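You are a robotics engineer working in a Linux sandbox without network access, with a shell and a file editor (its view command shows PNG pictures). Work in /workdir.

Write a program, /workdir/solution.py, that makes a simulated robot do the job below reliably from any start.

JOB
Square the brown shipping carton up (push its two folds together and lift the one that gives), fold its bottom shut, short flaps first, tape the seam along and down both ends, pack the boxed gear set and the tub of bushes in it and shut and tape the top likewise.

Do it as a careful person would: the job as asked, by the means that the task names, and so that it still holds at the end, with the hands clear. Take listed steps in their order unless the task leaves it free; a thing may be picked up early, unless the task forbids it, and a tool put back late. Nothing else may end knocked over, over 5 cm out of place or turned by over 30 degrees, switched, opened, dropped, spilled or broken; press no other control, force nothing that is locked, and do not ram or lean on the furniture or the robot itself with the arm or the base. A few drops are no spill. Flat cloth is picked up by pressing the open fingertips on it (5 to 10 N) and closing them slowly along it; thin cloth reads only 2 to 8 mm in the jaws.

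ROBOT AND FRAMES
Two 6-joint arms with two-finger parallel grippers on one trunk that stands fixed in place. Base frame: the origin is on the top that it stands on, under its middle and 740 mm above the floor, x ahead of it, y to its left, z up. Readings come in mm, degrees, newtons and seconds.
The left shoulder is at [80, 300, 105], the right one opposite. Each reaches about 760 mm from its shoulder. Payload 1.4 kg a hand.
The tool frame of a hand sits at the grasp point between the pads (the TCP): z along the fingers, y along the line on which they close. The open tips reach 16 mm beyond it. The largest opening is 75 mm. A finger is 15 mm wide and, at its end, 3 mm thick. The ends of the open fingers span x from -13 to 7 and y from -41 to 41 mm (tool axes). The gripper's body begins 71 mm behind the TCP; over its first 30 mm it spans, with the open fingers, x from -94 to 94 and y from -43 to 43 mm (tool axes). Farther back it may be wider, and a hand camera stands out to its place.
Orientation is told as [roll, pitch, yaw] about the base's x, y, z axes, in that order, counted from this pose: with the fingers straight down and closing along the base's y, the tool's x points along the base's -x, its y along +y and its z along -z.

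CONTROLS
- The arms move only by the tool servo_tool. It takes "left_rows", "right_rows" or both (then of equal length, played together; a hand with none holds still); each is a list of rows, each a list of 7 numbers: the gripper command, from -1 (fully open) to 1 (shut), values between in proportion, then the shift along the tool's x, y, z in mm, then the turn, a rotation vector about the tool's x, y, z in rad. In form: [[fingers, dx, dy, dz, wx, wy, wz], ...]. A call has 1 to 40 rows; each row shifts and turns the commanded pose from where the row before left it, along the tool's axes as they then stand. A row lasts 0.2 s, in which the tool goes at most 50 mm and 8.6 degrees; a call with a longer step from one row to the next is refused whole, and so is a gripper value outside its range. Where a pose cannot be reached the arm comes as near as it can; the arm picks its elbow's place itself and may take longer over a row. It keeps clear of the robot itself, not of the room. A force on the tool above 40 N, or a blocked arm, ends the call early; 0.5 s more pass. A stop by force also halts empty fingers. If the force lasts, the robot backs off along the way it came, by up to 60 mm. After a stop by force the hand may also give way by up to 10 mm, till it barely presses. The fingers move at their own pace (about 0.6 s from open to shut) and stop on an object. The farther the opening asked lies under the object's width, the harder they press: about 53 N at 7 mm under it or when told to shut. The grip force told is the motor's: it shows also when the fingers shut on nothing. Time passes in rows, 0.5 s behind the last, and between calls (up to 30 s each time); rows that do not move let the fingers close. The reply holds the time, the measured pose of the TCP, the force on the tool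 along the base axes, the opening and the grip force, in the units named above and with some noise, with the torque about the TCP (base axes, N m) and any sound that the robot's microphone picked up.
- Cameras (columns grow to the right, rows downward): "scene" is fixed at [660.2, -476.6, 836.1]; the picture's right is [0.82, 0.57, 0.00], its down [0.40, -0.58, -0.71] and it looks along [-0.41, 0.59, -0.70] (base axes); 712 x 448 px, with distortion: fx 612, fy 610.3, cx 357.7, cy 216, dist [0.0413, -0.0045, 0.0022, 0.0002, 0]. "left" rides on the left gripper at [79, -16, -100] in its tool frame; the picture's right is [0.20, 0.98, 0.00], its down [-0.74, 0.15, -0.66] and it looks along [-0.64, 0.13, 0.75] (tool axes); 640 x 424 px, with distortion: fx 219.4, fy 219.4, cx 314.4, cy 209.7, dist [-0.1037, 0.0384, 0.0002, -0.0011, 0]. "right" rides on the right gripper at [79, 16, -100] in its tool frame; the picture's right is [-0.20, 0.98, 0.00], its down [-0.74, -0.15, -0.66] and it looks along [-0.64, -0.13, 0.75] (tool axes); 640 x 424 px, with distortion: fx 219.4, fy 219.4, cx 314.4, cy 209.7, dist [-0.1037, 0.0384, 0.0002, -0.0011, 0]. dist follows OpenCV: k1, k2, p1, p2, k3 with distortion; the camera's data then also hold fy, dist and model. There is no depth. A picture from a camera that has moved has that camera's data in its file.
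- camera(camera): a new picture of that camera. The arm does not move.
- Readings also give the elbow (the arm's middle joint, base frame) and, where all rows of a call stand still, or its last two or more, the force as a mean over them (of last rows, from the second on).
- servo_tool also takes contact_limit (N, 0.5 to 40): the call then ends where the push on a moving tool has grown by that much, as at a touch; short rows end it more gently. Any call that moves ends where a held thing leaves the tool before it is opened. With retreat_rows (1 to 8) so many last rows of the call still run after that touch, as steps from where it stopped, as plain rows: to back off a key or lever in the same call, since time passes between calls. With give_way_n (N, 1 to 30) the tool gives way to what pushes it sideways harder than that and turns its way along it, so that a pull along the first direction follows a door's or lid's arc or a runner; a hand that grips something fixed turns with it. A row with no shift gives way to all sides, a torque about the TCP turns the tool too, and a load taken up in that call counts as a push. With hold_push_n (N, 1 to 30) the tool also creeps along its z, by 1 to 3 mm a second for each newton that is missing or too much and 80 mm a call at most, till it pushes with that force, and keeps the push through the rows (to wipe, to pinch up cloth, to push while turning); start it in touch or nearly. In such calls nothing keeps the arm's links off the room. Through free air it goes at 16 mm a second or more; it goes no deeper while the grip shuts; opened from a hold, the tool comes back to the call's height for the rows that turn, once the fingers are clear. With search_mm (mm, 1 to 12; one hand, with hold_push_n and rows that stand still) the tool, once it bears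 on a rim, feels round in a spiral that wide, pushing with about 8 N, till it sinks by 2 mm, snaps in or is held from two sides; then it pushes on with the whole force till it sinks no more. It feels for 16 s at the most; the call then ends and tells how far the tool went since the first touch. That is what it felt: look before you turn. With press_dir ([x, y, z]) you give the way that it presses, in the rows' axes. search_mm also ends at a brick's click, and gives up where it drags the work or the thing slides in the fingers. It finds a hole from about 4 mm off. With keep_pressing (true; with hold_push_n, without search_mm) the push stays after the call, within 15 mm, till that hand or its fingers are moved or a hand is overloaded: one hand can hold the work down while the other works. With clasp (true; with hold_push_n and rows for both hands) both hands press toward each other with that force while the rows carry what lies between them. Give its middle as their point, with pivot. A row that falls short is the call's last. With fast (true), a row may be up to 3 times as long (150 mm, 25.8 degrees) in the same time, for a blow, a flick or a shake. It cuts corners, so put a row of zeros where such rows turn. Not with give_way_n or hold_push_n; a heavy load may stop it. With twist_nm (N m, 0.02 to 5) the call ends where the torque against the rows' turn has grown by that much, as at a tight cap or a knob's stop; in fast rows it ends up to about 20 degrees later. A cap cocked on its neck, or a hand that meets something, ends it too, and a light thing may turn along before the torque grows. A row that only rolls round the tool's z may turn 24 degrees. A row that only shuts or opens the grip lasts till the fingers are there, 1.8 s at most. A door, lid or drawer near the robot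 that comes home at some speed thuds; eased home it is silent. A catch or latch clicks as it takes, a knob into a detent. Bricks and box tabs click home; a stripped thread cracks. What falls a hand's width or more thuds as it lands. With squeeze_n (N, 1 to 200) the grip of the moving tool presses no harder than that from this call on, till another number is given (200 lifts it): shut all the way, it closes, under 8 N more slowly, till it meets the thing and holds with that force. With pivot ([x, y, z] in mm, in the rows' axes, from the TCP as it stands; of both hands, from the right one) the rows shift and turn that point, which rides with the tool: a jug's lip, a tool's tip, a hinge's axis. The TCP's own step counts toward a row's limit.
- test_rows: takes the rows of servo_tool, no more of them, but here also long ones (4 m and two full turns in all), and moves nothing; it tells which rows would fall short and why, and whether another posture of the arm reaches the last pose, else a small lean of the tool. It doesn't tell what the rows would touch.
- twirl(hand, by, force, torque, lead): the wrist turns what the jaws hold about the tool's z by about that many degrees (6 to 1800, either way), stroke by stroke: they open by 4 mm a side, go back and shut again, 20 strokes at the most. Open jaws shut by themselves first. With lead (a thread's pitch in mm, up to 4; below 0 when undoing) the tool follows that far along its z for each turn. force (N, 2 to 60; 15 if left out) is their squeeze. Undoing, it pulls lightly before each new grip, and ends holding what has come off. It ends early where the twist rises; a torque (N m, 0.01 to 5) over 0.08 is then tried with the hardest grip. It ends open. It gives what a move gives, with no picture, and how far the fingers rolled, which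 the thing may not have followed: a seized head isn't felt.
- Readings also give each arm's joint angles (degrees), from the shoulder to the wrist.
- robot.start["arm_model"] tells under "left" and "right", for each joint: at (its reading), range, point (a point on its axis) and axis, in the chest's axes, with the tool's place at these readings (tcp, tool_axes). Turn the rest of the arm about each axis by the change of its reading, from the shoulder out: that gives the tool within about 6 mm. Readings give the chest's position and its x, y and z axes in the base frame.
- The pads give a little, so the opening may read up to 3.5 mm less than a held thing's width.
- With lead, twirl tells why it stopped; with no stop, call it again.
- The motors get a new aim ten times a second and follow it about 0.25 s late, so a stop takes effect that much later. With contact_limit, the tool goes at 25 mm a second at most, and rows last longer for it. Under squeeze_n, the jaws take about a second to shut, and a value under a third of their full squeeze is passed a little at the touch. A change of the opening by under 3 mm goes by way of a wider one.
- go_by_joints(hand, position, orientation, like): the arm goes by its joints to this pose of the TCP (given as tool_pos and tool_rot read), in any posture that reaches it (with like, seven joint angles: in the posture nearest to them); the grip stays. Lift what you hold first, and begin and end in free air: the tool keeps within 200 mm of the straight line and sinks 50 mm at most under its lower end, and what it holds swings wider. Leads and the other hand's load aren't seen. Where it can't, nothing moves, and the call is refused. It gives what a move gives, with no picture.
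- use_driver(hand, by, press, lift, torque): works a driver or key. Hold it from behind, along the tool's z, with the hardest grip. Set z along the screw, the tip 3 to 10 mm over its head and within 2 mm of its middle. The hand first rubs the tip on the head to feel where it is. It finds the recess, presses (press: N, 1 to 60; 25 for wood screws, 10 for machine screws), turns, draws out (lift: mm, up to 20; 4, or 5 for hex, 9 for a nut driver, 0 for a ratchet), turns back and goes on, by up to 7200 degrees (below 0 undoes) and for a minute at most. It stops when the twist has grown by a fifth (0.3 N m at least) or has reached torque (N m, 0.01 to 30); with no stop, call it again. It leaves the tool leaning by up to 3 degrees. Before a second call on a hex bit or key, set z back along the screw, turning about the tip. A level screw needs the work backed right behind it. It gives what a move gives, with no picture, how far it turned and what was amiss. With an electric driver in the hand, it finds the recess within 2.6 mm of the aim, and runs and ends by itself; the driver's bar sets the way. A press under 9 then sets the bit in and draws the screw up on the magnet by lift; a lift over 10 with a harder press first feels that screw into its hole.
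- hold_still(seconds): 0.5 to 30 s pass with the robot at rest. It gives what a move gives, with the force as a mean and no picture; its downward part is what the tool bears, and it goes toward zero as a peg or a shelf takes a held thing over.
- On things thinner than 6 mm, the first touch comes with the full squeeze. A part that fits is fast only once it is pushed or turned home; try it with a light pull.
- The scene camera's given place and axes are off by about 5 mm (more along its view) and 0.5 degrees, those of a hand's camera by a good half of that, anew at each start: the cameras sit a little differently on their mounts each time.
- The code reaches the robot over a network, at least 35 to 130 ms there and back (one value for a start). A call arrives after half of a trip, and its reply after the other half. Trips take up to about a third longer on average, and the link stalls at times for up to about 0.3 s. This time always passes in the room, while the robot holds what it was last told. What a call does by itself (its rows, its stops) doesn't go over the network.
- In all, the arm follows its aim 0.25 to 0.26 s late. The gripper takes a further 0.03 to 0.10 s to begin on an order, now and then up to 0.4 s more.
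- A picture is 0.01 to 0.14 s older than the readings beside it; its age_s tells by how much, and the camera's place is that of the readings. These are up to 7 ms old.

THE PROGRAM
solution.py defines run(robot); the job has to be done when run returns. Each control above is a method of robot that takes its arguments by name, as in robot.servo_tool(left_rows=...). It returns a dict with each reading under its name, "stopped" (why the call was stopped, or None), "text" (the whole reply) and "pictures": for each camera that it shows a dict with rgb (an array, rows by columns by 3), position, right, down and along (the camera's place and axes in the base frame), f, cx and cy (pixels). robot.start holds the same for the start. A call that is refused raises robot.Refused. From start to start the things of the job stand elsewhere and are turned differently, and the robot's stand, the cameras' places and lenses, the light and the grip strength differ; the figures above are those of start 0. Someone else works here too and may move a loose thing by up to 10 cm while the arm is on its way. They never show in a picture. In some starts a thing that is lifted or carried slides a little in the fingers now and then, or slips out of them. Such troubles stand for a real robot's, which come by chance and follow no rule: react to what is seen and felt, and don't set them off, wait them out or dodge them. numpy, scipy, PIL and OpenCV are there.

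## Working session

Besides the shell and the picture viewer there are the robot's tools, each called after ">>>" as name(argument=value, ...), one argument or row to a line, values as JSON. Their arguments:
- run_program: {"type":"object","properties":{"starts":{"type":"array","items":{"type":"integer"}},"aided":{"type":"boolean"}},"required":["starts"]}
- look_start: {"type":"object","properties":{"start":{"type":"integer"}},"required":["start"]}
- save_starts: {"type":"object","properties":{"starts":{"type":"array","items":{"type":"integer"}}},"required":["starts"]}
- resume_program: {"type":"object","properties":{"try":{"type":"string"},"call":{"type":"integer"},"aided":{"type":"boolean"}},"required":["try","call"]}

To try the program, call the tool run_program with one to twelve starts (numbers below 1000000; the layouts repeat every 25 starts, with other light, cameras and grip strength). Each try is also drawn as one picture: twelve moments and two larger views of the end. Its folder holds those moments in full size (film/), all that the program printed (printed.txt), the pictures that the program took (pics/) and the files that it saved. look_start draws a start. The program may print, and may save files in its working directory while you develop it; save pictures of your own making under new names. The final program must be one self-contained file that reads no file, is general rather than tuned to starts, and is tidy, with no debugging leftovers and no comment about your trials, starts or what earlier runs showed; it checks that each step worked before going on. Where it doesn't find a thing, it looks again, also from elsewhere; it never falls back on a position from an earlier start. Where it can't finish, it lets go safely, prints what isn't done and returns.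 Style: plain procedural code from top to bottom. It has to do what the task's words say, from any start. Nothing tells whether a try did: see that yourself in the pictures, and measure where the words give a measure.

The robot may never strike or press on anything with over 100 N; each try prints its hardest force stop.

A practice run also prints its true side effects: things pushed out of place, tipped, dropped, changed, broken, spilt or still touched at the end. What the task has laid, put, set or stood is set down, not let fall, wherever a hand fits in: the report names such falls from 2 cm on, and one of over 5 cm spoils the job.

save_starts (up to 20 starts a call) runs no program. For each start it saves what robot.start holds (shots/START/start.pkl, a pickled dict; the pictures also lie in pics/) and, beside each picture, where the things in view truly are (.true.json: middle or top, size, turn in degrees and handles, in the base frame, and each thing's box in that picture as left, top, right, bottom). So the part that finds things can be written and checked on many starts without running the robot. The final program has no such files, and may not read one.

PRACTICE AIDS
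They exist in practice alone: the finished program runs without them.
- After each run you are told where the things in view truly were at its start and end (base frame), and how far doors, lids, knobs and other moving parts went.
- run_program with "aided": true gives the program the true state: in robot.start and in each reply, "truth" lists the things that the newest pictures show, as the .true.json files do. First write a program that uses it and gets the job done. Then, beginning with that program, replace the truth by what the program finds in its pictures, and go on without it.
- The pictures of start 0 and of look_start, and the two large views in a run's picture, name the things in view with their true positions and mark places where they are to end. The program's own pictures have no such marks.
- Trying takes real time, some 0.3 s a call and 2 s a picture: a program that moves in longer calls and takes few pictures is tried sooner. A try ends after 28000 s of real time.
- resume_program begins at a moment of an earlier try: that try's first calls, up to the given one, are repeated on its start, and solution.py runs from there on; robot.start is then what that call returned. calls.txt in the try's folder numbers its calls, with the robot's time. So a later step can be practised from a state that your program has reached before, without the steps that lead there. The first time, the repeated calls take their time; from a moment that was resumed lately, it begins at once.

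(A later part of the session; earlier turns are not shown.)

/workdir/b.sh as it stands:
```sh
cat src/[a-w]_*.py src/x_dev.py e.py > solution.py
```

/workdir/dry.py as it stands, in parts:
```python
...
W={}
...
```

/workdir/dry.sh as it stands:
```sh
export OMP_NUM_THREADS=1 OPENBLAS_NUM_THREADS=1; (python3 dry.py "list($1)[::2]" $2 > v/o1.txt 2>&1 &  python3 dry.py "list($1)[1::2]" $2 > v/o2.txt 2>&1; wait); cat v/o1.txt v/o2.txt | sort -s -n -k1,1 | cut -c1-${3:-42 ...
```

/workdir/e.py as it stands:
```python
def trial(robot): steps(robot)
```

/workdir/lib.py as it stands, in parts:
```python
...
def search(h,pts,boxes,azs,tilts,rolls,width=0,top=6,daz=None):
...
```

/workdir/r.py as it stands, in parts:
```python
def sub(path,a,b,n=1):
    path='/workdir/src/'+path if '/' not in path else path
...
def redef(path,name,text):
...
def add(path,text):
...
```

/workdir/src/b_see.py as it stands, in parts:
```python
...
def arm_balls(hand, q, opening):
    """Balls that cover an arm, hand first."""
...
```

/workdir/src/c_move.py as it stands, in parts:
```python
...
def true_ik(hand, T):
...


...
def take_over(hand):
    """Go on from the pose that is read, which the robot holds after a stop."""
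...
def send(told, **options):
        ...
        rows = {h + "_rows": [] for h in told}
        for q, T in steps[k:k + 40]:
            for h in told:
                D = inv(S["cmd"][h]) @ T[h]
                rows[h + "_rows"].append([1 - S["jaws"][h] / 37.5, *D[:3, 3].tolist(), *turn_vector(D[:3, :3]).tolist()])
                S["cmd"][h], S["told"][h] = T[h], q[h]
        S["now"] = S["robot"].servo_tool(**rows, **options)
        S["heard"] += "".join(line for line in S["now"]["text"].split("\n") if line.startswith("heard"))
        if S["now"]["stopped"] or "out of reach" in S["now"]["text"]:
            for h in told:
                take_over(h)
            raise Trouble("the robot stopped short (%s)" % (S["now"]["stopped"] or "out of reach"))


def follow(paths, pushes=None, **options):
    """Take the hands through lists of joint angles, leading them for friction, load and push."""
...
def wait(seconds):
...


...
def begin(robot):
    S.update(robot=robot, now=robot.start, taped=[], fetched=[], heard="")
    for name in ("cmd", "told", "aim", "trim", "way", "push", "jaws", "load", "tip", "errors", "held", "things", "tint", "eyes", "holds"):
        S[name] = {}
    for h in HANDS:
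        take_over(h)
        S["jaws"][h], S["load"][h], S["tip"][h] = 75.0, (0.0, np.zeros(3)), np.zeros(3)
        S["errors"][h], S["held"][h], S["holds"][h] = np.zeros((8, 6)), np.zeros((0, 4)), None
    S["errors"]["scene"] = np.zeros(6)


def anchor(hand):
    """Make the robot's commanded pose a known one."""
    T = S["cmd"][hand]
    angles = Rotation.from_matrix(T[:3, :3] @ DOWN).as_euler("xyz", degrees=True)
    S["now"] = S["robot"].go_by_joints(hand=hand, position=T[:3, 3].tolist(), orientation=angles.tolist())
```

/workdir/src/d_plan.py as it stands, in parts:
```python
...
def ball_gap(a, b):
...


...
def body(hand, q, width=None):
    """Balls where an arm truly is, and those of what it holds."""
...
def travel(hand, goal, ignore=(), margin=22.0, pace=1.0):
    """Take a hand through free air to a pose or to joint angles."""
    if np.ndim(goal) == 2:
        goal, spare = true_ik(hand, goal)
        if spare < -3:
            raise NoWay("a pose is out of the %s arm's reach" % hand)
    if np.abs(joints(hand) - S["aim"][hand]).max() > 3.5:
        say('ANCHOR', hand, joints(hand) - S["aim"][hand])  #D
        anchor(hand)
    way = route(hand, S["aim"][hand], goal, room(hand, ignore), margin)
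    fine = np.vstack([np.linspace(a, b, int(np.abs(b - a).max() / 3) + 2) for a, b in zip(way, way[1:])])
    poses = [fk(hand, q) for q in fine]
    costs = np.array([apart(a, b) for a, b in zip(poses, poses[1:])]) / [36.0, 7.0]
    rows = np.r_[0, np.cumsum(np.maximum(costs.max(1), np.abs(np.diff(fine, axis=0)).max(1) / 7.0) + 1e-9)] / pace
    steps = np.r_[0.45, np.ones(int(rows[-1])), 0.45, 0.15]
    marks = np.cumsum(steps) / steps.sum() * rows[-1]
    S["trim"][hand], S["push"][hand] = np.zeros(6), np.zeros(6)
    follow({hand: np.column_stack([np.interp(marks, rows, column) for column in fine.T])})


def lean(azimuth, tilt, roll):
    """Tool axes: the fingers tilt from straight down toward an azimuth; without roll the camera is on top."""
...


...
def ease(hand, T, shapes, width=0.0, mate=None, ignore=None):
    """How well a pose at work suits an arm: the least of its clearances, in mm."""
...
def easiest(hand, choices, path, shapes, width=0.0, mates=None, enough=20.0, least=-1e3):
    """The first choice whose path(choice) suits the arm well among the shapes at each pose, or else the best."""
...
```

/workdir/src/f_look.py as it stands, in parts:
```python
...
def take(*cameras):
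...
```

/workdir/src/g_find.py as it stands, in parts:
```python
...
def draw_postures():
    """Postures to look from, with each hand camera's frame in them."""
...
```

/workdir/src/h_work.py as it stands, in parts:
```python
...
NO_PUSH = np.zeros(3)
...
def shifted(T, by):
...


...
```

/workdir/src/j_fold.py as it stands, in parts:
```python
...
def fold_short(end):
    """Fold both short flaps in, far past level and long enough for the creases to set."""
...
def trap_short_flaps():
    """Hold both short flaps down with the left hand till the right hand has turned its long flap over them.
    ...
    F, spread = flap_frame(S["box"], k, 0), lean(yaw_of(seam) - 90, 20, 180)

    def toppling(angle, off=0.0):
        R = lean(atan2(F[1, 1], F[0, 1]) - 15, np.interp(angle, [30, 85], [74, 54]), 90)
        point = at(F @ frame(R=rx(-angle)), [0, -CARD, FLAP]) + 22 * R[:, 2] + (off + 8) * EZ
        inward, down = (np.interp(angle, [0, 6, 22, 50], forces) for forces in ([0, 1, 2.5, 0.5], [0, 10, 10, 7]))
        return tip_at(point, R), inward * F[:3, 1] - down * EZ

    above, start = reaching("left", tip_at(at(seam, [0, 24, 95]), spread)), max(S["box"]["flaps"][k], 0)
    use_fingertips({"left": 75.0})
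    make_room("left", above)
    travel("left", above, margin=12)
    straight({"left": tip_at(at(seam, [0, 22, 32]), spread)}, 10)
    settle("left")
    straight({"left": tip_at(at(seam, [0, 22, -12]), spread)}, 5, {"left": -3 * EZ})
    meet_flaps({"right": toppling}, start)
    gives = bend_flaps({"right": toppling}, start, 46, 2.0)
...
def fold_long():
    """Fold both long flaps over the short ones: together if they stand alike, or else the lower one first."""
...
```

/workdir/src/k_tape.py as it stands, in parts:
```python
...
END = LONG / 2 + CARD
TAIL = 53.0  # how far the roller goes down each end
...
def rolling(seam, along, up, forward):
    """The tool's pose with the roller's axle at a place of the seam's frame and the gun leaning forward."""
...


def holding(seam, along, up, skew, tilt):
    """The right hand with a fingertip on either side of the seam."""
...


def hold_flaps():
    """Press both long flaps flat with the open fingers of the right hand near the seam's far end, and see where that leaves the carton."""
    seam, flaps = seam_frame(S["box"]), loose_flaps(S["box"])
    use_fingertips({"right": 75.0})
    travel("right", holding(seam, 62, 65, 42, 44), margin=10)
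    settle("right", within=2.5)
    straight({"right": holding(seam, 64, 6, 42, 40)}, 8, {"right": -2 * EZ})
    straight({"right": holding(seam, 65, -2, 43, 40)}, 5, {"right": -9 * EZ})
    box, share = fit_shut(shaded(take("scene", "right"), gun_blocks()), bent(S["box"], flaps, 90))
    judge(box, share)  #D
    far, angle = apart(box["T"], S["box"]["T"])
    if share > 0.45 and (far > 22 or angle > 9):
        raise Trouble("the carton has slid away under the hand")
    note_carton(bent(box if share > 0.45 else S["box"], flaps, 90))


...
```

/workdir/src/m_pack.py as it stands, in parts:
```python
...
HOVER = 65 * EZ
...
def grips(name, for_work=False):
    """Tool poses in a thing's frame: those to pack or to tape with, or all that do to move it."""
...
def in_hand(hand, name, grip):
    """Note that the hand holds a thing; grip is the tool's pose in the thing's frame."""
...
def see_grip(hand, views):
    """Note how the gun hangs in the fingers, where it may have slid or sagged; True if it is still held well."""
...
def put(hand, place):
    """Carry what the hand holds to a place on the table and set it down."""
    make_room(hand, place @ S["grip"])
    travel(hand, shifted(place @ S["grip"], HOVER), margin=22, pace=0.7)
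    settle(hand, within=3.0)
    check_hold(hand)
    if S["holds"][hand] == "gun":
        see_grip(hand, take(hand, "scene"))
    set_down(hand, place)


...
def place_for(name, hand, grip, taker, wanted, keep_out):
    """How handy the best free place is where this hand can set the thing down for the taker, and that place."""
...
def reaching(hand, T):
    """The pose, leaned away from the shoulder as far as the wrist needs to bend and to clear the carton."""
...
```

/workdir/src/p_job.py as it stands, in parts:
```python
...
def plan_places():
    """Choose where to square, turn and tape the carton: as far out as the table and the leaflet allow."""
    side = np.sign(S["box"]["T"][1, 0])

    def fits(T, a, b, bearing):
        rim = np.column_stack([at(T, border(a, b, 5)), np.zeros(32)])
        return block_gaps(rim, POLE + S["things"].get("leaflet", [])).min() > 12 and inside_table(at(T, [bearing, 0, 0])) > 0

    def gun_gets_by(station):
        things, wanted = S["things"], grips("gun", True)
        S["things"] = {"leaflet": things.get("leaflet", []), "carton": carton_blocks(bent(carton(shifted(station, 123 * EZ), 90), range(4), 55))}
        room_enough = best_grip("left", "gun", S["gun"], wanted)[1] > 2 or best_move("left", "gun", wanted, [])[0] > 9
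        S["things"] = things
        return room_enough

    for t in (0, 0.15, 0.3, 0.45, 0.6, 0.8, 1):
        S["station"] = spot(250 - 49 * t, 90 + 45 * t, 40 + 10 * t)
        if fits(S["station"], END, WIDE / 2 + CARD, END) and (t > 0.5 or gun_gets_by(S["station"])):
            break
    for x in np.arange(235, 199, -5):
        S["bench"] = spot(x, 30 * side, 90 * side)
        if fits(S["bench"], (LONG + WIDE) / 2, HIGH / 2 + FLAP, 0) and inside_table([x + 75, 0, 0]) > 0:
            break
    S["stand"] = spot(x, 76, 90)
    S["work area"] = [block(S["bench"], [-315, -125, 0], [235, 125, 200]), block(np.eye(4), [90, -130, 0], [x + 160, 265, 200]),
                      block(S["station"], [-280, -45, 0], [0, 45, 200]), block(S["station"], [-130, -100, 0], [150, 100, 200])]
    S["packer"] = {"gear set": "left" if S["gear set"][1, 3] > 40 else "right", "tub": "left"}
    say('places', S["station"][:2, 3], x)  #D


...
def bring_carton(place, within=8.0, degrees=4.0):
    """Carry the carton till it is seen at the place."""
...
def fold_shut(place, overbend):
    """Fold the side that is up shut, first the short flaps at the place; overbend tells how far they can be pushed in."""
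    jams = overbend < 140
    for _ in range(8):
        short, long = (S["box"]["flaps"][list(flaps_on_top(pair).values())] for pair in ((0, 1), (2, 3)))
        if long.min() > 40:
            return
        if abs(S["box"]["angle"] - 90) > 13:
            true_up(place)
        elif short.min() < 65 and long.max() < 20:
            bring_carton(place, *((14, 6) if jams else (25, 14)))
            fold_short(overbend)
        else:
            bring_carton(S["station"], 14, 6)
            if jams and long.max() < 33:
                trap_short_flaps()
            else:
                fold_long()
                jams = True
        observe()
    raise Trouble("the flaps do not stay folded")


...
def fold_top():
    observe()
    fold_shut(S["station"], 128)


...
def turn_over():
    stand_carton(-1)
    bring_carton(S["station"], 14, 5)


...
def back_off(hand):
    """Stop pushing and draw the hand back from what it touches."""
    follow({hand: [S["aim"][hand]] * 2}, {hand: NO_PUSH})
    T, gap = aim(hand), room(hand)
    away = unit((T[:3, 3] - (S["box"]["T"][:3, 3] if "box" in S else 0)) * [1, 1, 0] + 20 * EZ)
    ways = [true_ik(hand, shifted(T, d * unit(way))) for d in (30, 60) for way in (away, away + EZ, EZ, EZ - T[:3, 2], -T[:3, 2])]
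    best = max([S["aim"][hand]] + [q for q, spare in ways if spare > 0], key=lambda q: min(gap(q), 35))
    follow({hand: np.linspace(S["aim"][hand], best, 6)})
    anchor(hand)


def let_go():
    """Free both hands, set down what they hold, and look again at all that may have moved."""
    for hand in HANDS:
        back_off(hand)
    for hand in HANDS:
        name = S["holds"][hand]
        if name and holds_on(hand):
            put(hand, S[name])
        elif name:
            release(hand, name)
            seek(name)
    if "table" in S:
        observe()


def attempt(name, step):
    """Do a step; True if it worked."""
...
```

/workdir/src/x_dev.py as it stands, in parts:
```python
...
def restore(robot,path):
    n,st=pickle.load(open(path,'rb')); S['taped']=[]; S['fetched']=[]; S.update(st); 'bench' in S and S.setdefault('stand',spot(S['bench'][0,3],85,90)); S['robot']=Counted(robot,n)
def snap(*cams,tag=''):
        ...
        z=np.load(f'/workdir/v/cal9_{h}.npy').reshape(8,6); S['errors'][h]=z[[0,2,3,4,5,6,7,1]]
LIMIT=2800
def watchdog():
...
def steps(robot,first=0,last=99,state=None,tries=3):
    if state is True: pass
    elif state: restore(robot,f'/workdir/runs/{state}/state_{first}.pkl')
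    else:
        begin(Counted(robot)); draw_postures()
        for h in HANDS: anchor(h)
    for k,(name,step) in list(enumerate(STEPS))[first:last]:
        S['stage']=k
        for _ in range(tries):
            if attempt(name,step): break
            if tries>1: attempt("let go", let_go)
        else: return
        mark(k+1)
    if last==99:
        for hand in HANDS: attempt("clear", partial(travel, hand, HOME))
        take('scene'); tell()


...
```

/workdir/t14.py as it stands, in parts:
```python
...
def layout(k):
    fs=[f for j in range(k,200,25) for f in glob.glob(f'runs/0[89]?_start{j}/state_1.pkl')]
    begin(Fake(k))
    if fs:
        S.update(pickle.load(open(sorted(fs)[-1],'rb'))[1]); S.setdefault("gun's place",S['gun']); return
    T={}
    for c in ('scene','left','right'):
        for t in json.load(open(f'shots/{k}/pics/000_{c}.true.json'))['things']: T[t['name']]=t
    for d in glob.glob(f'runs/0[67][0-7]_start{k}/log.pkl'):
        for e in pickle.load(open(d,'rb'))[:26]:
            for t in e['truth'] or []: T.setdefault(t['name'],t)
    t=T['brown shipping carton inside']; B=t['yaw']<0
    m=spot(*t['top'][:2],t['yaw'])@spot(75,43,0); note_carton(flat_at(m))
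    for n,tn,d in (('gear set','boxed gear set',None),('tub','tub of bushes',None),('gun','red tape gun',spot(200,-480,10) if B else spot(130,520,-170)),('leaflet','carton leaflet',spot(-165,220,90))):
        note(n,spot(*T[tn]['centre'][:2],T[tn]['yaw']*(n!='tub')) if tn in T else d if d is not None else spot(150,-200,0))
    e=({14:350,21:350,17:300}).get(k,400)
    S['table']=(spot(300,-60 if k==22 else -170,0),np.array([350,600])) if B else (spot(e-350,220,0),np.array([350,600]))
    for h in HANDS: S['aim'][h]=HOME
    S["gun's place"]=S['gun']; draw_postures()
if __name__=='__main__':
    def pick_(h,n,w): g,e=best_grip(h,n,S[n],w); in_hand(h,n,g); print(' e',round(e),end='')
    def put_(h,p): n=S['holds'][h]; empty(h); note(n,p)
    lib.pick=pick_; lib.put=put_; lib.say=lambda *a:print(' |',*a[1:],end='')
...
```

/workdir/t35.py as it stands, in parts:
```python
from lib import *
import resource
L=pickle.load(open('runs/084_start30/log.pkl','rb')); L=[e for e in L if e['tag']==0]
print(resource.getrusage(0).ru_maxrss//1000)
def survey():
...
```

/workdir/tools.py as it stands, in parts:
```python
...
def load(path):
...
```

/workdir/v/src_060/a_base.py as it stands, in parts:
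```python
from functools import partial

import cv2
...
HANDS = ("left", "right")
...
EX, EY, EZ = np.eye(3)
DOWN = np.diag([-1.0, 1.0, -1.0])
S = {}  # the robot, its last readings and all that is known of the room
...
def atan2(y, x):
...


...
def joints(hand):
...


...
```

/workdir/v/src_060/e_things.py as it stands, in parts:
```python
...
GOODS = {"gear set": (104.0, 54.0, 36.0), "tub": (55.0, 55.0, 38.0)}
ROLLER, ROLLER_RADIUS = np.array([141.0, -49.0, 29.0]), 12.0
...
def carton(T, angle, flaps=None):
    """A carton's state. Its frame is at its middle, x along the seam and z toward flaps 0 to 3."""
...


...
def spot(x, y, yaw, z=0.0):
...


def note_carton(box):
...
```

```bash
cd /workdir && cat > p.py <<'E'
from r import *
sub('a_','from functools import partial\n','import re\nfrom functools import partial\n')
sub('c_','''        if S["now"]["stopped"] or "out of reach" in S["now"]["text"]:
            for h in told:
                take_over(h)
''','''        short = re.search(r"out of reach.*?row (\\d+)", S["now"]["text"])
        if S["now"]["stopped"] or short:
            for h in told:
                take_over(h)
                if not S["now"]["stopped"]:
                    S["told"][h], S["cmd"][h] = (part[h] for part in steps[k + int(short[1]) - 1])
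''')
sub('c_','''    S["push"][hand] = np.zeros(6)


def drag(''','''    S["push"][hand] = np.zeros(6)
    S["adrift"].add(hand)


def drag(''')
sub('c_','fetched=[], heard="")','fetched=[], heard="", adrift=set())')
redef('c_','anchor','''
def anchor(hand):
    """Make the robot's commanded pose a known one; close to the other arm that has to wait."""
    T = S["cmd"][hand]
    angles = Rotation.from_matrix(T[:3, :3] @ DOWN).as_euler("xyz", degrees=True)
    try:
        S["now"] = S["robot"].go_by_joints(hand=hand, position=T[:3, 3].tolist(), orientation=angles.tolist())
        S["adrift"].discard(hand)
    except S["robot"].Refused:
        S["adrift"].add(hand)
''')
sub('d_','''    if np.abs(joints(hand) - S["aim"][hand]).max() > 3.5:''','''    if hand in S["adrift"] or np.abs(joints(hand) - S["aim"][hand]).max() > 3.5:''')
sub('p_','''    draw_postures()
    for hand in HANDS:
        anchor(hand)
''','''    draw_postures()
''')
sub('c_','''    S["errors"]["scene"] = np.zeros(6)
''','''        anchor(h)
    S["errors"]["scene"] = np.zeros(6)
''')
sub('x_','''        for h in HANDS: anchor(h)
''','')
sub('x_',"S['fetched']=[]; S.update(st)","S['fetched']=[]; S['adrift']=set(); S.update(st)")
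sub('p_','''    """Stop pushing and draw the hand back from what it touches."""
    follow({hand: [S["aim"][hand]] * 2}, {hand: NO_PUSH})
''','''    """Draw the hand back from what it touches."""
''')
sub('p_','''    follow({hand: np.linspace(S["aim"][hand], best, 6)})
    anchor(hand)
''','''    follow({hand: np.linspace(S["aim"][hand], best, 6)})
''')
sub('p_','''    for hand in HANDS:
        back_off(hand)
''','''    attempt("ease off", partial(follow, {h: [S["aim"][h]] * 2 for h in HANDS}, {h: NO_PUSH for h in HANDS}))
    for hand in sorted(HANDS, key=lambda h: S["holds"][h] is not None):
        attempt("draw the %s hand back" % hand, partial(back_off, hand))
''')
sub('k_','''holding(seam, 62, 65, 42, 44)''','''holding(seam, 65, 65, 46, 44)''')
sub('k_','''holding(seam, 64, 6, 42, 40)''','''holding(seam, 67, 6, 47, 40)''')
sub('k_','''holding(seam, 65, -2, 43, 40)''','''holding(seam, 68, -2, 48, 40)''')
E
python3 p.py; sh b.sh; cat t14.py | head -40; cat src/e_things.py | sed -n 1,74p; ls shots/22 shots/22/pics
```

```text
from lib import *
import lib,json,sys,os
def layout(k):
    fs=[f for j in range(k,200,25) for f in glob.glob(f'runs/0[89]?_start{j}/state_1.pkl')]
    begin(Fake(k))
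    if fs:
        S.update(pickle.load(open(sorted(fs)[-1],'rb'))[1]); S.setdefault("gun's place",S['gun']); return
    T={}
    for c in ('scene','left','right'):
        for t in json.load(open(f'shots/{k}/pics/000_{c}.true.json'))['things']: T[t['name']]=t
    for d in glob.glob(f'runs/0[67][0-7]_start{k}/log.pkl'):
        for e in pickle.load(open(d,'rb'))[:26]:
            for t in e['truth'] or []: T.setdefault(t['name'],t)
    t=T['brown shipping carton inside']; B=t['yaw']<0
    m=spot(*t['top'][:2],t['yaw'])@spot(75,43,0); note_carton(flat_at(m))
    for n,tn,d in (('gear set','boxed gear set',None),('tub','tub of bushes',None),('gun','red tape gun',spot(200,-480,10) if B else spot(130,520,-170)),('leaflet','carton leaflet',spot(-165,220,90))):
        note(n,spot(*T[tn]['centre'][:2],T[tn]['yaw']*(n!='tub')) if tn in T else d if d is not None else spot(150,-200,0))
    e=({14:350,21:350,17:300}).get(k,400)
    S['table']=(spot(300,-60 if k==22 else -170,0),np.array([350,600])) if B else (spot(e-350,220,0),np.array([350,600]))
    for h in HANDS: S['aim'][h]=HOME
    S["gun's place"]=S['gun']; draw_postures()
if __name__=='__main__':
    def pick_(h,n,w): g,e=best_grip(h,n,S[n],w); in_hand(h,n,g); print(' e',round(e),end='')
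    def put_(h,p): n=S['holds'][h]; empty(h); note(n,p)
    lib.pick=pick_; lib.put=put_; lib.say=lambda *a:print(' |',*a[1:],end='')
    np.set_printoptions(precision=0)
    for k in eval(sys.argv[1]):
        m=layout(k); t=time.time(); print(k,end='')
        try:
            clear_table()
            note_carton(carton(shifted(S['station'],123*EZ),90,[90,90,45,45,0,0,0,0])); print(' TAPE',end=''); fetch('left','gun',grips('gun',True)); put_('left',S['gun'])
            for n in GOODS: S['things'].pop(n)
            note_carton(carton(shifted(S['station'],52*EZ),90,[90]*8)); print(' BACK',end=''); return_gun()
        except Trouble as e: print(' FAIL',e,end='')
        print(' t',round(time.time()-t))


# ---------------------------------------------------------------- the things of the job

LONG, WIDE, HIGH, CARD, FLAP = 210.0, 150.0, 96.0, 4.0, 75.0
FLAT = 2.0  # the angle between the walls of the flat carton
ON_SIDE = rx(90)
GOODS = {"gear set": (104.0, 54.0, 36.0), "tub": (55.0, 55.0, 38.0)}
ROLLER, ROLLER_RADIUS = np.array([141.0, -49.0, 29.0]), 12.0
GUN_GRIP = frame([-58, -17, 20], pointing(-EZ, EX))
GUN_BALLS = np.array([[141, -49, 16, 14], [141, -49, 42, 14], [115, -25, 14, 16], [115, -25, 44, 16], [90, -15, 29, 30],
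                      [58, 8, 29, 37], [33, 33, 29, 37], [8, 8, 29, 37], [33, -17, 29, 37], [-25, -17, 15, 25],
                      [-110, -17, 29, 20], [-140, -17, 29, 20]], float)


def carton(T, angle, flaps=None):
    """A carton's state. Its frame is at its middle, x along the seam and z toward flaps 0 to 3."""
    return {"T": T, "angle": float(angle), "flaps": np.zeros(8) if flaps is None else np.array(flaps, float)}


def wall_frames(box):
    """The middles of the walls' inner faces (short, short, long, long), each with y pointing inward."""
    T, a = box["T"], box["angle"]
    across = WIDE / 2 * np.array([cos(a), sin(a), 0])
    return [T @ frame(-LONG / 2 * EX, rz(a - 180)), T @ frame(LONG / 2 * EX, rz(a)),
            T @ frame(-across), T @ frame(across, rz(180))]


def flap_frame(box, k, angle=None):
    """A flap's frame on its crease: z toward its free edge, y toward its inner side."""
    upright = frame(R=np.eye(3) if k < 4 else ry(180))
    crease = HIGH / 2 - (CARD if k % 4 < 2 else 0)
    return wall_frames(box)[k % 4] @ upright @ frame(crease * EZ, rx(-(box["flaps"][k] if angle is None else angle)))


def carton_blocks(box):
    """Four walls and eight flaps."""
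    halves = [WIDE / 2, WIDE / 2, LONG / 2, LONG / 2]
    tops = [HIGH / 2 - CARD] * 2 + [HIGH / 2] * 2
    walls = [block(W, [-w, -CARD, -h], [w, 0, h]) for W, w, h in zip(wall_frames(box), halves, tops)]
    return walls + [block(flap_frame(box, k), [3 - halves[k % 4], -CARD, 0], [halves[k % 4] - 3, 0, FLAP])
                    for k in range(8)]


def lying(fold, angle):
    """The carton on its side; fold is a frame on the table at the fold that stays down."""
    return carton(fold @ frame([(LONG + WIDE * cos(angle)) / 2, 0, CARD + WIDE / 2 * sin(angle)], ON_SIDE), angle)


def moved(box, T):
    return carton(T, box["angle"], box["flaps"])


def spun(box):
    """The same carton, told in a frame that is turned half round its z."""
    return carton(box["T"] @ frame(R=rz(180)), box["angle"], box["flaps"][[1, 0, 3, 2, 5, 4, 7, 6]])


def upended(box):
    """The same carton, told in a frame that is turned half round its x."""
    return carton(box["T"] @ frame(R=rx(180)), 180 - box["angle"], box["flaps"][[4, 5, 7, 6, 0, 1, 3, 2]])


def yaw_of(T):
    return atan2(T[1, 0], T[0, 0])


def spot(x, y, yaw, z=0.0):
    return frame([x, y, z], rz(yaw))


def note_carton(box):
    S["box"], S["things"]["carton"] = box, carton_blocks(box)
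    return box
shots/22:
pics
start.pkl

shots/22/pics:
000_left.json
000_left.png
000_left.true.json
000_right.json
000_right.png
000_right.true.json
000_scene.json
000_scene.png
000_scene.true.json
```

```bash
cd /workdir && cat lib.py; python3 -c "
from PIL import Image
im=Image.new('RGB',(1424,448))
for i,k in enumerate((22,5)): im.paste(Image.open(f'shots/{k}/pics/000_scene.png').resize((712,448)),(712*i,0))
im.save('v/a.png')
import json
for k in (22,5,23,6,4,12,15,24):
    for t in json.load(open(f'shots/{k}/pics/000_scene.true.json'))['things']:
        if 'leaflet' in t['name']: print(k,t)
"; ls runs | grep -E "start(22|47|5|30)$" | tr '\n' ' '
```

```text
import glob,pickle,numpy as np
for f in sorted(glob.glob('/workdir/src/[a-w]_*.py')): exec(open(f).read())
np.set_printoptions(suppress=True,precision=1,linewidth=200)
class Fake:
    def __init__(s,k): s.start=pickle.load(open(f'/workdir/shots/{k}/start.pkl','rb'))
TIP=np.array([0,0,15.])
def chk(h,T,w=0,ign=('arm','table')):
    q,sp=ik(h,T); return q.round(0),round(sp),round(room(h,ign,width=w)(q))
begin(Fake(9))
import itertools
def search(h,pts,boxes,azs,tilts,rolls,width=0,top=6,daz=None):
    out=[]
    shapes=[carton_blocks(b) if isinstance(b,dict) else b for b in boxes]
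    daz=daz if daz is not None else [0]*len(pts)
    for az,t,r in itertools.product(azs,tilts,rolls):
        worst=None
        for p,sh,d in zip(pts,shapes,daz):
            T=tip_at(p,lean(az+d,t,r))
            if ik(h,T)[1]<0: worst=None;break
            e=ease(h,T,sh,width); worst=e if worst is None else np.minimum(worst,e)
        if worst is not None: out.append((round(worst.min()),az,t,r,worst.round(0)))
    out.sort(key=lambda o:-o[0])
    for o in out[:top]: print('  ',h,*o)

def say(*a): print(*a)
import copy
def mkview(e,state=False):
    S['now']=e['now']; S['told']=e['told'] if 'told' in e else {h:ik(h,e['cmd'][h])[0] for h in HANDS}
    if 'png' in e['pic']: e['pic']['rgb']=cv2.imdecode(e['pic']['png'],1)
    if state: S.update(copy.deepcopy(e['S']))
    return new_view(e['cam'],e['pic'])
def draw(v,blocks,col=(0,255,0),im=None):
    im=v['rgb'].copy() if im is None else im
    for u in project(v,contours(v,blocks,True)[0]): cv2.circle(im,tuple(u.round().astype(int)),1,col,-1)
    return im
from tools import sheet
import time
PAL={'table':(40,90,120),'card':(200,150,90),'white':(255,255,255),'red':(255,0,0),'orange':(255,140,0),'blue':(0,0,255)}
def classes(v):
    P=np.array([likeness(v,k) for k in PAL]); return (np.array(list(PAL.values()))[P.argmax(0)]*P.max(0)[...,None]).astype(np.uint8)
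def crop(v,im,p,r,size=240):
    u=project(v,np.array(p,float)); k=size/2/(r*v['f']/np.linalg.norm(v['T'][:3,3]-p))
    return cv2.warpAffine(im,np.array([[k,0,size/2-k*u[0]],[0,k,size/2-k*u[1]]]),(size,size),flags=cv2.INTER_CUBIC),lambda P:(project(v,P)-u)*k+size/2
def cropdraw(v,p,r,blocks,size=240,more=None):
    im,f=crop(v,v['rgb'],p,r,size)
    for B,col in ((more,(255,0,255)),(blocks,(0,255,0))):
        if B is not None:
            for u in f(contours(v,B,True)[0]): cv2.circle(im,tuple(u.round().astype(int)),1,col,-1)
    return im
WALLS=['left','right','front','back']
def true_box_of(es,guess):
    T={}
    for e in es: T.update({t['name'].replace('brown shipping carton','c'):t for t in e['truth']})
    names=[f'c {w} wall' for w in WALLS]+[f'c {w} {e} flap' for e in ('bottom','top') for w in WALLS]; names[2]='c'
    a=2.; f=np.zeros(8)
    for n in names[:2]:
        if n in T: a=T[n]['now']
    if names[3] in T: a=180-T[names[3]]['now']
    for k in range(8): f[k]=T[names[4+k]]['now'] if names[4+k] in T else (90 if guess['flaps'][k]>60 else 0)
    B=carton_blocks(carton(np.eye(4),a,f)); I=[i for i,n in enumerate(names) if n in T]
    P=np.array([B[i][0][:3,3] for i in I]); Q=np.array([T[names[i]]['centre'] for i in I])
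    R=Rotation.align_vectors(Q-Q.mean(0),P-P.mean(0))[0].as_matrix()
    b=carton(frame(Q.mean(0)-R@P.mean(0),R),a,f)
    return min([b,spun(b)],key=lambda c:apart(c['T'],guess['T'])[1])
def groups(run):
    L=pickle.load(open(f'runs/{run}/log.pkl','rb')); G=[]
    for i,e in enumerate(L):
        e['i']=i
        if G and e['call']==G[-1][-1]['call']+1 and e['cam']!='scene': G[-1].append(e)
        else: G.append([e])
    return G
def err(b,t): return f"{(b['T']-t['T'])[:3,3].round(0)} {apart(b['T'],t['T'])[1]:.1f} a{b['angle']-t['angle']:.1f} {(b['flaps']-t['flaps']).round(0).astype(int)}"
22 {'name': 'carton leaflet', 'centre': [441.0, 65.0, 133.0], 'size': [420.0, 193.0, 265.0], 'yaw': -87.0, 'tilt': 0, 'foot_top_z': [0.0, 265.0], 'box': [360, 19, 605, 262]}
5 {'name': 'carton leaflet', 'centre': [447.0, -184.0, 133.0], 'size': [420.0, 193.0, 265.0], 'yaw': -92.0, 'tilt': 0, 'foot_top_z': [0.0, 265.0], 'box': [71, 5, 320, 260]}
23 {'name': 'carton leaflet', 'centre': [471.0, -228.0, 133.0], 'size': [420.0, 193.0, 265.0], 'yaw': -83.0, 'tilt': 0, 'foot_top_z': [0.0, 265.0], 'box': [174, 1, 394, 213]}
6 {'name': 'carton leaflet', 'centre': [464.0, -108.0, 133.0], 'size': [420.0, 193.0, 265.0], 'yaw': -100.0, 'tilt': 0, 'foot_top_z': [0.0, 265.0], 'box': [379, 128, 493, 248]}
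4 {'name': 'carton leaflet', 'centre': [507.0, -64.0, 133.0], 'size': [420.0, 193.0, 265.0], 'yaw': -86.0, 'tilt': 0, 'foot_top_z': [0.0, 265.0], 'box': [44, 25, 314, 286]}
12 {'name': 'carton leaflet', 'centre': [501.0, -91.0, 133.0], 'size': [420.0, 193.0, 265.0], 'yaw': -93.0, 'tilt': 0, 'foot_top_z': [0.0, 265.0], 'box': [36, -1, 302, 280]}
15 {'name': 'carton leaflet', 'centre': [482.0, -238.0, 133.0], 'size': [420.0, 193.0, 265.0], 'yaw': -96.0, 'tilt': 0, 'foot_top_z': [0.0, 265.0], 'box': [256, 56, 422, 211]}
24 {'name': 'carton leaflet', 'centre': [482.0, -78.0, 133.0], 'size': [420.0, 193.0, 265.0], 'yaw': -102.0, 'tilt': 0, 'foot_top_z': [0.0, 265.0], 'box': [133, 54, 330, 273]}
060_start22 062_start22 069_start22 074_start22 077_start22 084_start30 084_start47 085_start30 087_start30 087_start47 
```

View /workdir/v/a.png

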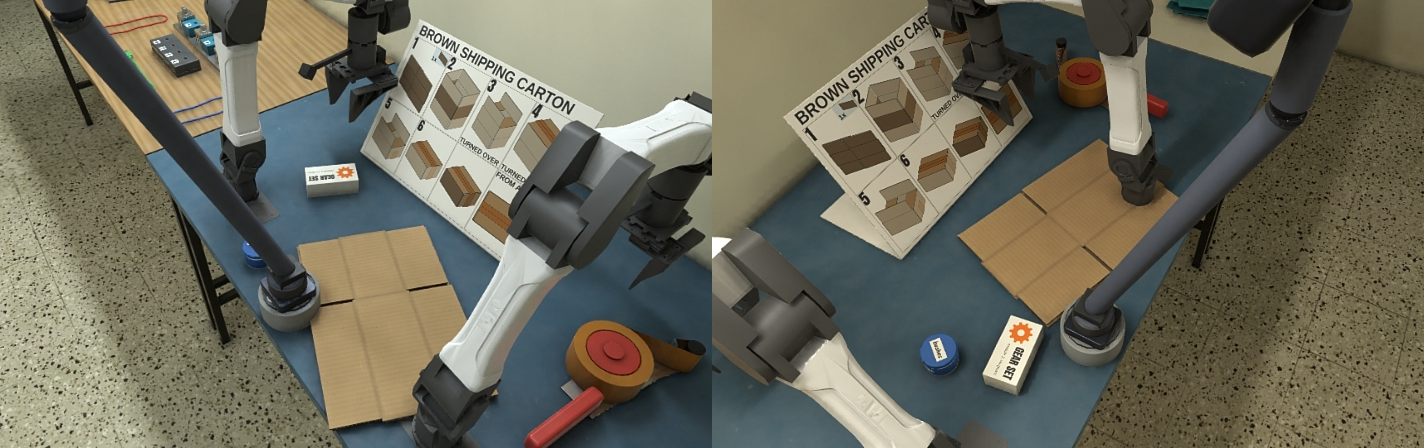

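```bash
cd /workdir && sed -i 's/^class Fake:/class Fake:\n    Refused=KeyError\n    def go_by_joints(s,**k): return s.start/' lib.py && cat src/i_turn.py && cat > t40.py <<'E'
from dry import *
ez=lib.easiest
def say_(*a):
    if a[0]=='easiest': print('',a[1][0],a[2],a[3],end='')
lib.say=say_
for k,places in ((22,[(201,135,50),(201,110,50),(201,90,50),(201,65,50),(203,90,40),(203,65,40)]),(5,[(235,103,43)]),(9,[(250,90,40)])):
  for p in places:
    for z,fl in ((123,[90,90,0,0,0,0,0,0]),(52,[0,0,0,0,90,90,90,90])):
        layout(k); W.clear(); S['stage']=0
        for n in GOODS: S['things'].pop(n)
        print(k,p,z,end='')
        try:
            note_carton(carton(spot(*p,z),90,fl))
            if z>100: trap_short_flaps()
            else: fold_short(128)
            fold_long()
        except Trouble as e: print(' FAIL',e,end='')
        print(' ',' '.join(f'{c}:{n}={v}' for (s,c,n),v in W.items()))
E
python3 t40.py
```

```text
# ---------------------------------------------------------------- moving the carton between both hands

CLASP = 7.0  # newtons


def facing_walls(box, pair):
    """Which of two opposite walls is on each hand's side."""
    return {h: max(pair, key=lambda k: SIDE[h] * wall_frames(box)[k][1, 3]) for h in HANDS}


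def clasp(way, above=0.0, driver=None, angles=None):
    """Take the carton by its short walls through a list of poses, and of angles between its walls.

    Each hand presses a little toward a fold, which keeps the walls square. With driver, the
    right hand has its fingers spread, starts with these axes and turns with the carton.
    """
    box = S["box"]
    aside = np.clip(0.4 * (91.0 - box["angle"]), -4, 6) if angles is None else 21 * np.sign(90 - box["angle"])
    angles = [box["angle"]] * len(way) if angles is None else angles
    boxes = [box] + [carton(T, angle, box["flaps"]) for T, angle in zip(way, angles)]
    picks = [(0, 18), (len(way), 18)] + [(i, 0) for i in np.linspace(0, len(way), 6).round().astype(int)]
    shapes = [carton_blocks(boxes[i]) for i, _ in picks]
    widths = {"left": 0.0, "right": 0.0 if driver is None else 52.0}
    paths, inward, spots = {}, {}, {}
    for h, k in facing_walls(box, (0, 1)).items():
        local = above * wall_frames(box)[k][2, :3] * [1, 0, 1] + [aside, -CARD, 0]
        points = spots[h] = [at(wall_frames(b)[k], local) for b in boxes]
        inward[h] = [wall_frames(b)[k][:3, 1] for b in boxes]
        if widths[h]:
            axes = [(b["T"] @ inv(box["T"]))[:3, :3] @ driver for b in boxes]
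        else:
            s = SIDE[h]
            choices = leans(-s * np.array([90, 80, 70, 105, 60, 50, 120]), (57, 50, 42) if driver is None else (57, 62),
                            s * np.array([-60, -80, -45, -25, 0, 135, -135, 90]))
            best = easiest(h, choices, lambda c: [touching(points[i] - back * inward[h][i], lean(*c), inward[h][i]) for i, back in picks],
                           shapes, enough=24, least=1)
            axes = [lean(*best)] * len(boxes)
        paths[h] = [touching(p, R, n) for p, R, n in zip(points, axes, inward[h])]
    pushes = {h: CLASP * unit(np.subtract(spots[OTHER[h]], spots[h])) for h in HANDS}
    use_fingertips(widths)
    for h in HANDS:
        travel(h, shifted(paths[h][0], -18 * inward[h][0]), margin=14)
    settle(*HANDS, within=3.0)
    straight({h: shifted(paths[h][0], 2 * inward[h][0]) for h in HANDS}, 5)
    straight({h: paths[h][0] for h in HANDS}, 5, {h: pushes[h][0] for h in HANDS}, least=3)
    slack = sum((tool(h) @ frame(TIP) - aim(h) @ frame(TIP))[:3, 3] @ inward[h][0] for h in HANDS)
    say('slack', round(slack, 1)); onwalls()  #D
    paths = {h: [shifted(T, slack / 2 * n) for T, n in zip(paths[h], inward[h])] for h in HANDS}
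    through({h: paths[h][1:] for h in HANDS}, {h: pushes[h][1:] for h in HANDS})
    onwalls(); tell()  #D
    through({h: [shifted(paths[h][-1], -d * inward[h][-1]) for d in (0, 0, 4, 10, 20)] for h in HANDS},
            {h: [f * pushes[h][-1] for f in (0.5, 0.1, 0, 0, 0)] for h in HANDS})
    note_carton(boxes[-1])


def glide(A, B, step=12.0):
    """Poses from A to B, starting and ending gently."""
    far, angle = apart(A, B)
    n = int(max(far / step, angle / (step / 2.5))) + 2
    return [between(A, B, t) for t in np.cumsum(np.r_[0.5, np.ones(n - 2), 0.5]) / (n - 1)]


def brought_to(place):
    """The carton's pose at a place, turned the shorter way."""
    T = S["box"]["T"]
    return frame([*place[:2, 3], T[2, 3]], rz(wrap(2 * (yaw_of(place) - yaw_of(T))) / 2) @ T[:3, :3])


def tug(place):
    """Drag the carton toward a place by one of its flaps, where the two hands cannot get at its walls."""
    box = S["box"]
    pinches = [flap_frame(box, k) @ frame([x, -CARD / 2, FLAP - 10], ry(slant) @ pointing(-EZ, way * EX))
               for k in np.flatnonzero(box["flaps"] < 65) for x in (0, -45, 45) for slant in (0, -25, 25, -50, 50) for way in (1, -1)]
    for share in (1.0, 0.5):
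        goal = moved(box, between(box["T"], brought_to(place), share))
        ends = [(D, carton_blocks(b)) for D, b in ((np.eye(4), box), (goal["T"] @ inv(box["T"]), goal))]
        options = [(min(ease(h, D @ T @ frame(back * EZ), shapes, 50.0).min() for D, shapes in ends for back in (0, -45)), h, T)
                   for h in HANDS for T in pinches if ik(h, T)[1] > 5]
        score, hand, T = max(options, key=lambda option: option[0], default=(0, None, None))
        if score > 4:
            break
    else:
        raise NoWay("the carton is out of reach")
    say('tug', hand, round(score), share, T[:3, 3])  #D
    use_fingertips({hand: 50.0})
    travel(OTHER[hand], HOME + [15 * SIDE[OTHER[hand]], -10, 10, 0, 0, 0], margin=14)
    travel(hand, T @ frame(-45 * EZ), margin=14)
    settle(hand, within=3.0)
    straight({hand: T}, 8)
    jaws({hand: 0.0})
    through({hand: [P @ inv(box["T"]) @ T for P in glide(box["T"], goal["T"], 8)]})
    jaws({hand: 50.0})
    straight({hand: aim(hand) @ frame(-45 * EZ)}, 10)
    note_carton(goal)


def carry(place):
    """Move the carton to a place; one that lies on its side is slid."""
    T, goal = S["box"]["T"], brought_to(place)
    try:
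        if abs(T[2, 2]) < 0.5:
            clasp(glide(T, goal), -15.0)
        else:
            clasp([shifted(T, 5 * EZ)] + glide(shifted(T, 6 * EZ), shifted(goal, 6 * EZ)) + [shifted(goal, -EZ)], 20.0)
    except NoWay:
        tug(place)


def true_up(place):
    """Shear the standing carton past square till its creases have set, and leave it at the place."""
    T, start = S["box"]["T"], S["box"]["angle"]
    end = 90 + 0.65 * (90 - start)
    angles = np.r_[np.linspace(start, end, 24), [end] * 5 * SETTING, np.linspace(end, 90, 8)]
    try:
        clasp([between(T, brought_to(place), t) for t in np.clip((np.arange(len(angles)) - 5) / 20, 0, 1)], angles=angles)
    except NoWay:
        tug(place)


def quarter_turn(sign, place):
    """Lift the carton, turn it a quarter round the line between the hands and set it down at the place."""
    box = S["box"]
    T = box["T"]
    skew = wrap(2 * (yaw_of(T) - 90)) / 2

    def raised(t, gap):
        R = rz((1 - t) * skew) @ ry(90 * sign * t) @ rz(-skew) @ T[:3, :3]
        low = min(B[2, 3] - np.abs(B[2, :3]) @ half for B, half in carton_blocks(moved(box, frame(R=R))))
        return frame([*(T + t * (place - T))[:2, 3], gap - low], R)

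    way = [raised(0, g) for g in (4, 10)] + [raised(t, 16) for t in np.linspace(0, 1, 21)] + [raised(1, g) for g in (10, 5, 0, -3)]
    clasp(way, driver=rz(skew) @ ry(6 - 45 * sign) @ lean(90, 57, 180))
    note_carton(moved(box, raised(1, 0)))
22 (201, 135, 50) 123 r 27 [30 60 60] l -60 [-15  52 180] FAIL a pose is out of the left arm's reach  
22 (201, 135, 50) 52 l 5 [ 45  45 150] r 26 [-30  60 180] l -37 [45 68 30] r 27 [30 60 90] FAIL a pose is out of the left arm's reach  
22 (201, 110, 50) 123 r 27 [30 60 60] l 24 [-15  52 135]  
22 (201, 110, 50) 52 l 15 [ 45  45 180] r 26 [-15  60 180] l 18 [-15  52 135] r 26 [30 60 90]  
22 (201, 90, 50) 123 r 27 [30 60 60] l 28 [-15  52  90]  
22 (201, 90, 50) 52 l 25 [ 45  45 180] r 25 [-15  60 180] l 25 [-15  52 135] r 25 [30 60 90]  
22 (201, 65, 50) 123 FAIL a pose is out of the right arm's reach  
22 (201, 65, 50) 52 l 31 [ 45  52 180] r 25 [  0  60 180] l 26 [  0  60 180] r 24 [30 52 60]  
22 (203, 90, 40) 123 r 26 [30 60 60] l 25 [  0  60 135]  
22 (203, 90, 40) 52 l 15 [ 45  45 180] r 23 [-30  60 180] l 22 [  0  52 135] r 29 [15 52 90]  
22 (203, 65, 40) 123 r 25 [30 60 60] l 27 [ 0 52 90]  
22 (203, 65, 40) 52 l 26 [ 45  52 180] r 25 [-30  60 180] l 34 [  0  52 135] r 28 [15 52 90]  
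5 (235, 103, 43) 123 r 27 [30 60 60] l 25 [15 52 90]  
5 (235, 103, 43) 52 l 14 [ 45  45 180] r 27 [-15  60 180] l 29 [  0  52 135] r 24 [30 52 90]  
9 (250, 90, 40) 123 r 24 [30 60 90] l 33 [  0  52 180]  
9 (250, 90, 40) 52 l 11 [ 45  45 180] r 24 [-15  52 180] l 31 [ 15  52 135] r 26 [15 52 60]  
```

```bash
cd /workdir && cat > p.py <<'E'
from r import *
sub('j_','''    def toppling(angle, off=0.0):
        R = lean(atan2(F[1, 1], F[0, 1]) - 15, np.interp(angle, [30, 85], [74, 54]), 90)
''','''    def on_rim(skew, angle, off=0.0):
        R = lean(atan2(F[1, 1], F[0, 1]) - skew, np.interp(angle, [30, 85], [74, 54]), 90)
''')
sub('j_','''    above, start = reaching(''','''    toppling = partial(on_rim, easiest("right", (15, 22, 29, 36, 8), lambda skew: [on_rim(skew, a, 20 * (a == 0))[0] for a in (0, 30, 60, 86)],
                                       [None] * 4, enough=12))
    above, start = reaching(''')
sub('p_','''    for x in np.arange(235, 199, -5):
''','''    S["nest"] = shifted(S["station"], min(100 - S["station"][1, 3], 0) * EY)
    for x in np.arange(235, 199, -5):
''')
sub('p_','''            bring_carton(S["station"], 14, 6)''','''            bring_carton(S["nest"], 14, 6)''')
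sub('p_','''fold_shut(S["station"], 128)''','''fold_shut(S["nest"], 128)''')
sub('p_','''    bring_carton(S["station"], 14, 5)''','''    bring_carton(S["nest"], 14, 5)''')
sub('p_','''Choose where to square, turn and tape the carton: as far out as the table and the leaflet allow.''','''Choose where to square the carton (bench), turn it (stand), fold and pack it (nest) and tape it (station).

    These lie as far out as the table and the leaflet allow.
    ''')
sub('x_',"'bench' in S and S.setdefault('stand',spot(S['bench'][0,3],85,90))","'station' in S and S.setdefault('nest',S['station'])")
E
python3 p.py; sh b.sh; grep -n -A12 "^def shape\|^def outline\|^def note(" src/*.py | cut -d- -f3- | cut -c1-200; time sh dry.sh "(5,22,23,6,17,12)" 1
```

```text
src/g_find.py:24:def outline(name, T):
    if name == "gun":
        return drum(T @ frame([33, 8, 0]), 54, 5, 53) + [block(T, [-153, -28, 14], [-33, -6, 44])]
    length, width, height = GOODS[name]
    if name == "tub":
        return drum(T, width / 2, height - 10, height) + drum(T, width / 2 - 3, 0, height - 10)
    return [block(T, [-length / 2, -width / 2, 0], [length / 2, width / 2, height])]


src/g_find.py:33:def note(name, T):
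    """Keep where a thing is, and keep the arms off it."""
    S[name] = T
    if name == "gun":
        S["things"][name] = [block(T, [-154, -30, 0], [-20, -4, 48]), block(T, [-30, -63, 0], [154, 63, 58])]
    elif name == "leaflet":
        S["things"][name] = [block(T @ SLANT, [-210, 0, 0], [210, 10, 300]), block(T, [-210, -40, 0], [210, 96, 100])]
    else:
        length, width, height = GOODS[name]
        S["things"][name] = [block(T, [-length / 2, -width / 2, 0], [length / 2, width / 2, height])]
    return T


5 t 35  4:bring_gun:polel=-5
6 t 31  
12 t 33  
17 t 19  4:bring_gun:polel=-3 4:tape_near_end:polel=-2 9:bring_gun:polel=-3 9:tape_near_end:polel=-1
22 t 17 FAIL 4 a pose is out of the right arm's reach tape>hold_flaps>travel 4:bring_gun:polel=1
23 t 34  
real	1m28.744s
user	2m45.672s
sys	0m3.142s
```

```bash
cd /workdir && cat > t41.py <<'E'
from dry import *
layout(22)
for n in GOODS: S['things'].pop(n)
in_hand('left','gun',grips('gun',True)[0]); r=ROLLER_RADIUS
for p in ((201,135,50),(201,135,54),(220,117,46)):
  seam=spot(*p,175)
  qs=[true_ik('left',rolling(seam,*p))[0] for p in ((-END-r,-TAIL,3),(-END-r,r+16,3),(25-END,r+10,3))]
  for c in [(35,40),(39,40),(43,40),(47,40),(43,47),(47,47),(51,47)]:
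    T=holding(seam,68,-2,*c); q=true_ik('right',T)[0]
    g=np.min([ease('right',T,None,75.,np.vstack(body('left',p))) for p in qs],axis=0)
    rd=min(ball_gap(arm_balls('right',q,75.),arm_balls('left',p,22.)) for p in qs)
    print(p,c,g,round(rd),true_ik('right',holding(seam,65,65,c[0],c[1]+4)))
E
python3 t41.py
```

```text
(201, 135, 50) (35, 40) [ 56. 110. 165. 104.   4.] 21 (array([ 65.,  36.,  32.,  69.,  13., -11.]), np.float64(15.617088122901372))
(201, 135, 50) (39, 40) [ 53. 113. 164. 104.   9.] 25 (array([ 64.,  38.,  28.,  72.,  16., -15.]), np.float64(11.501491822555773))
(201, 135, 50) (43, 40) [ 49. 116. 162. 104.  14.] 29 (array([ 63.,  42.,  21.,  77.,  19., -19.]), np.float64(3.973358191474863))
(201, 135, 50) (47, 40) [ 44. 119. 161. 104.  20.] 33 (array([ 63.,  46.,  13.,  82.,  22., -23.]), np.float64(-6.2157571979483315))
(201, 135, 50) (43, 47) [ 79. 122. 170. 108.  19.] 36 (array([ 62.,  26.,  53.,  54.,  22., -17.]), np.float64(33.639443826147485))
(201, 135, 50) (47, 47) [ 74. 125. 169. 108.  24.] 42 (array([ 61.,  28.,  49.,  57.,  26., -21.]), np.float64(30.727389998072653))
(201, 135, 50) (51, 47) [ 68. 128. 167. 109.  29.] 46 (array([ 61.,  30.,  45.,  61.,  29., -25.]), np.float64(27.085612243340776))
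(201, 135, 54) (35, 40) [ 53. 111. 163. 100.   1.] 14 (array([ 65.,  38.,  27.,  72.,  16., -15.]), np.float64(10.485171887831193))
(201, 135, 54) (39, 40) [ 49. 114. 162. 100.   7.] 18 (array([ 64.,  43.,  19.,  78.,  19., -18.]), np.float64(2.0813589342881906))
(201, 135, 54) (43, 40) [ 44. 117. 161. 100.  12.] 22 (array([ 63.,  46.,  13.,  82.,  22., -22.]), np.float64(-6.565058511468642))
(201, 135, 54) (47, 40) [ 38. 118. 158. 100.  18.] 27 (array([ 63.,  46.,  13.,  83.,  25., -26.]), np.float64(-10.212024061660792))
(201, 135, 54) (43, 47) [ 74. 122. 169. 104.  15.] 32 (array([ 62.,  28.,  49.,  57.,  25., -21.]), np.float64(30.88031950443232))
(201, 135, 54) (47, 47) [ 69. 125. 167. 104.  20.] 35 (array([ 61.,  30.,  45.,  61.,  29., -24.]), np.float64(27.29193251246901))
(201, 135, 54) (51, 47) [ 62. 128. 166. 105.  26.] 39 (array([ 60.,  34.,  39.,  65.,  32., -29.]), np.float64(22.31867763968632))
(220, 117, 46) (35, 40) [ 60. 113. 168. 123.   5.] 21 (array([ 62.,  31.,  41.,  66.,  12., -11.]), np.float64(22.38991359838751))
(220, 117, 46) (39, 40) [ 57. 113. 167. 123.  10.] 25 (array([ 61.,  32.,  39.,  68.,  15., -15.]), np.float64(20.377771806636446))
(220, 117, 46) (43, 40) [ 54. 113. 166. 123.  15.] 29 (array([ 60.,  34.,  35.,  70.,  18., -18.]), np.float64(17.671510301790946))
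(220, 117, 46) (47, 40) [ 49. 113. 165. 124.  20.] 33 (array([ 60.,  37.,  30.,  74.,  22., -22.]), np.float64(13.112838930380754))
(220, 117, 46) (43, 47) [ 82. 112. 172. 134.  20.] 37 (array([ 59.,  23.,  58.,  52.,  22., -17.]), np.float64(35.56543304090678))
(220, 117, 46) (47, 47) [ 77. 112. 171. 135.  24.] 42 (array([ 58.,  24.,  55.,  55.,  25., -20.]), np.float64(32.952297168832715))
(220, 117, 46) (51, 47) [ 72. 110. 170. 135.  29.] 46 (array([ 57.,  26.,  51.,  58.,  29., -24.]), np.float64(29.730318070884294))
```

```bash
cd /workdir && cat > p.py <<'E'
from r import *
sub('k_','holding(seam, 65, 65, 46, 44)','holding(seam, 65, 65, 46, 49)')
sub('m_','''    """Carry what the hand holds to a place on the table and set it down."""
''','''    """Carry what the hand holds to a place on the table, or to another if that is out of reach, and set it down."""
    name = S["holds"][hand]
    if min(true_ik(hand, shifted(place @ S["grip"], up * HOVER))[1] for up in (0, 1)) < -2:
        place = place_for(name, hand, S["grip"], hand, grips(name), [])[1]
''')
sub('m_','''    if S["holds"][hand] == "gun":
        see_grip(hand, take(hand, "scene"))
    set_down''','''    if name == "gun":
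        see_grip(hand, take(hand, "scene"))
    set_down''')
sub('x_','LIMIT=2800','LIMIT=4000')
E
python3 p.py; sh b.sh; sh dry.sh "(22,22,5,23)" 2; df -h /workdir | tail -1; free -m
```

```text
5 t 39  4:bring_gun:polel=-3 9:bring_gun:polel=-4 9:tape_near_end:polel=-3
22 t 31  9:bring_gun:polel=-12 9:tape_near_end:polel=-12
22 t 31  9:bring_gun:polel=-12 9:tape_near_end:polel=-12
23 t 34  
/dev/vda        252G  6.8G   75G   9% /
               total        used        free      shared  buff/cache   available
Mem:            3984         336        3122          13         763        3648
Swap:              0           0           0
```

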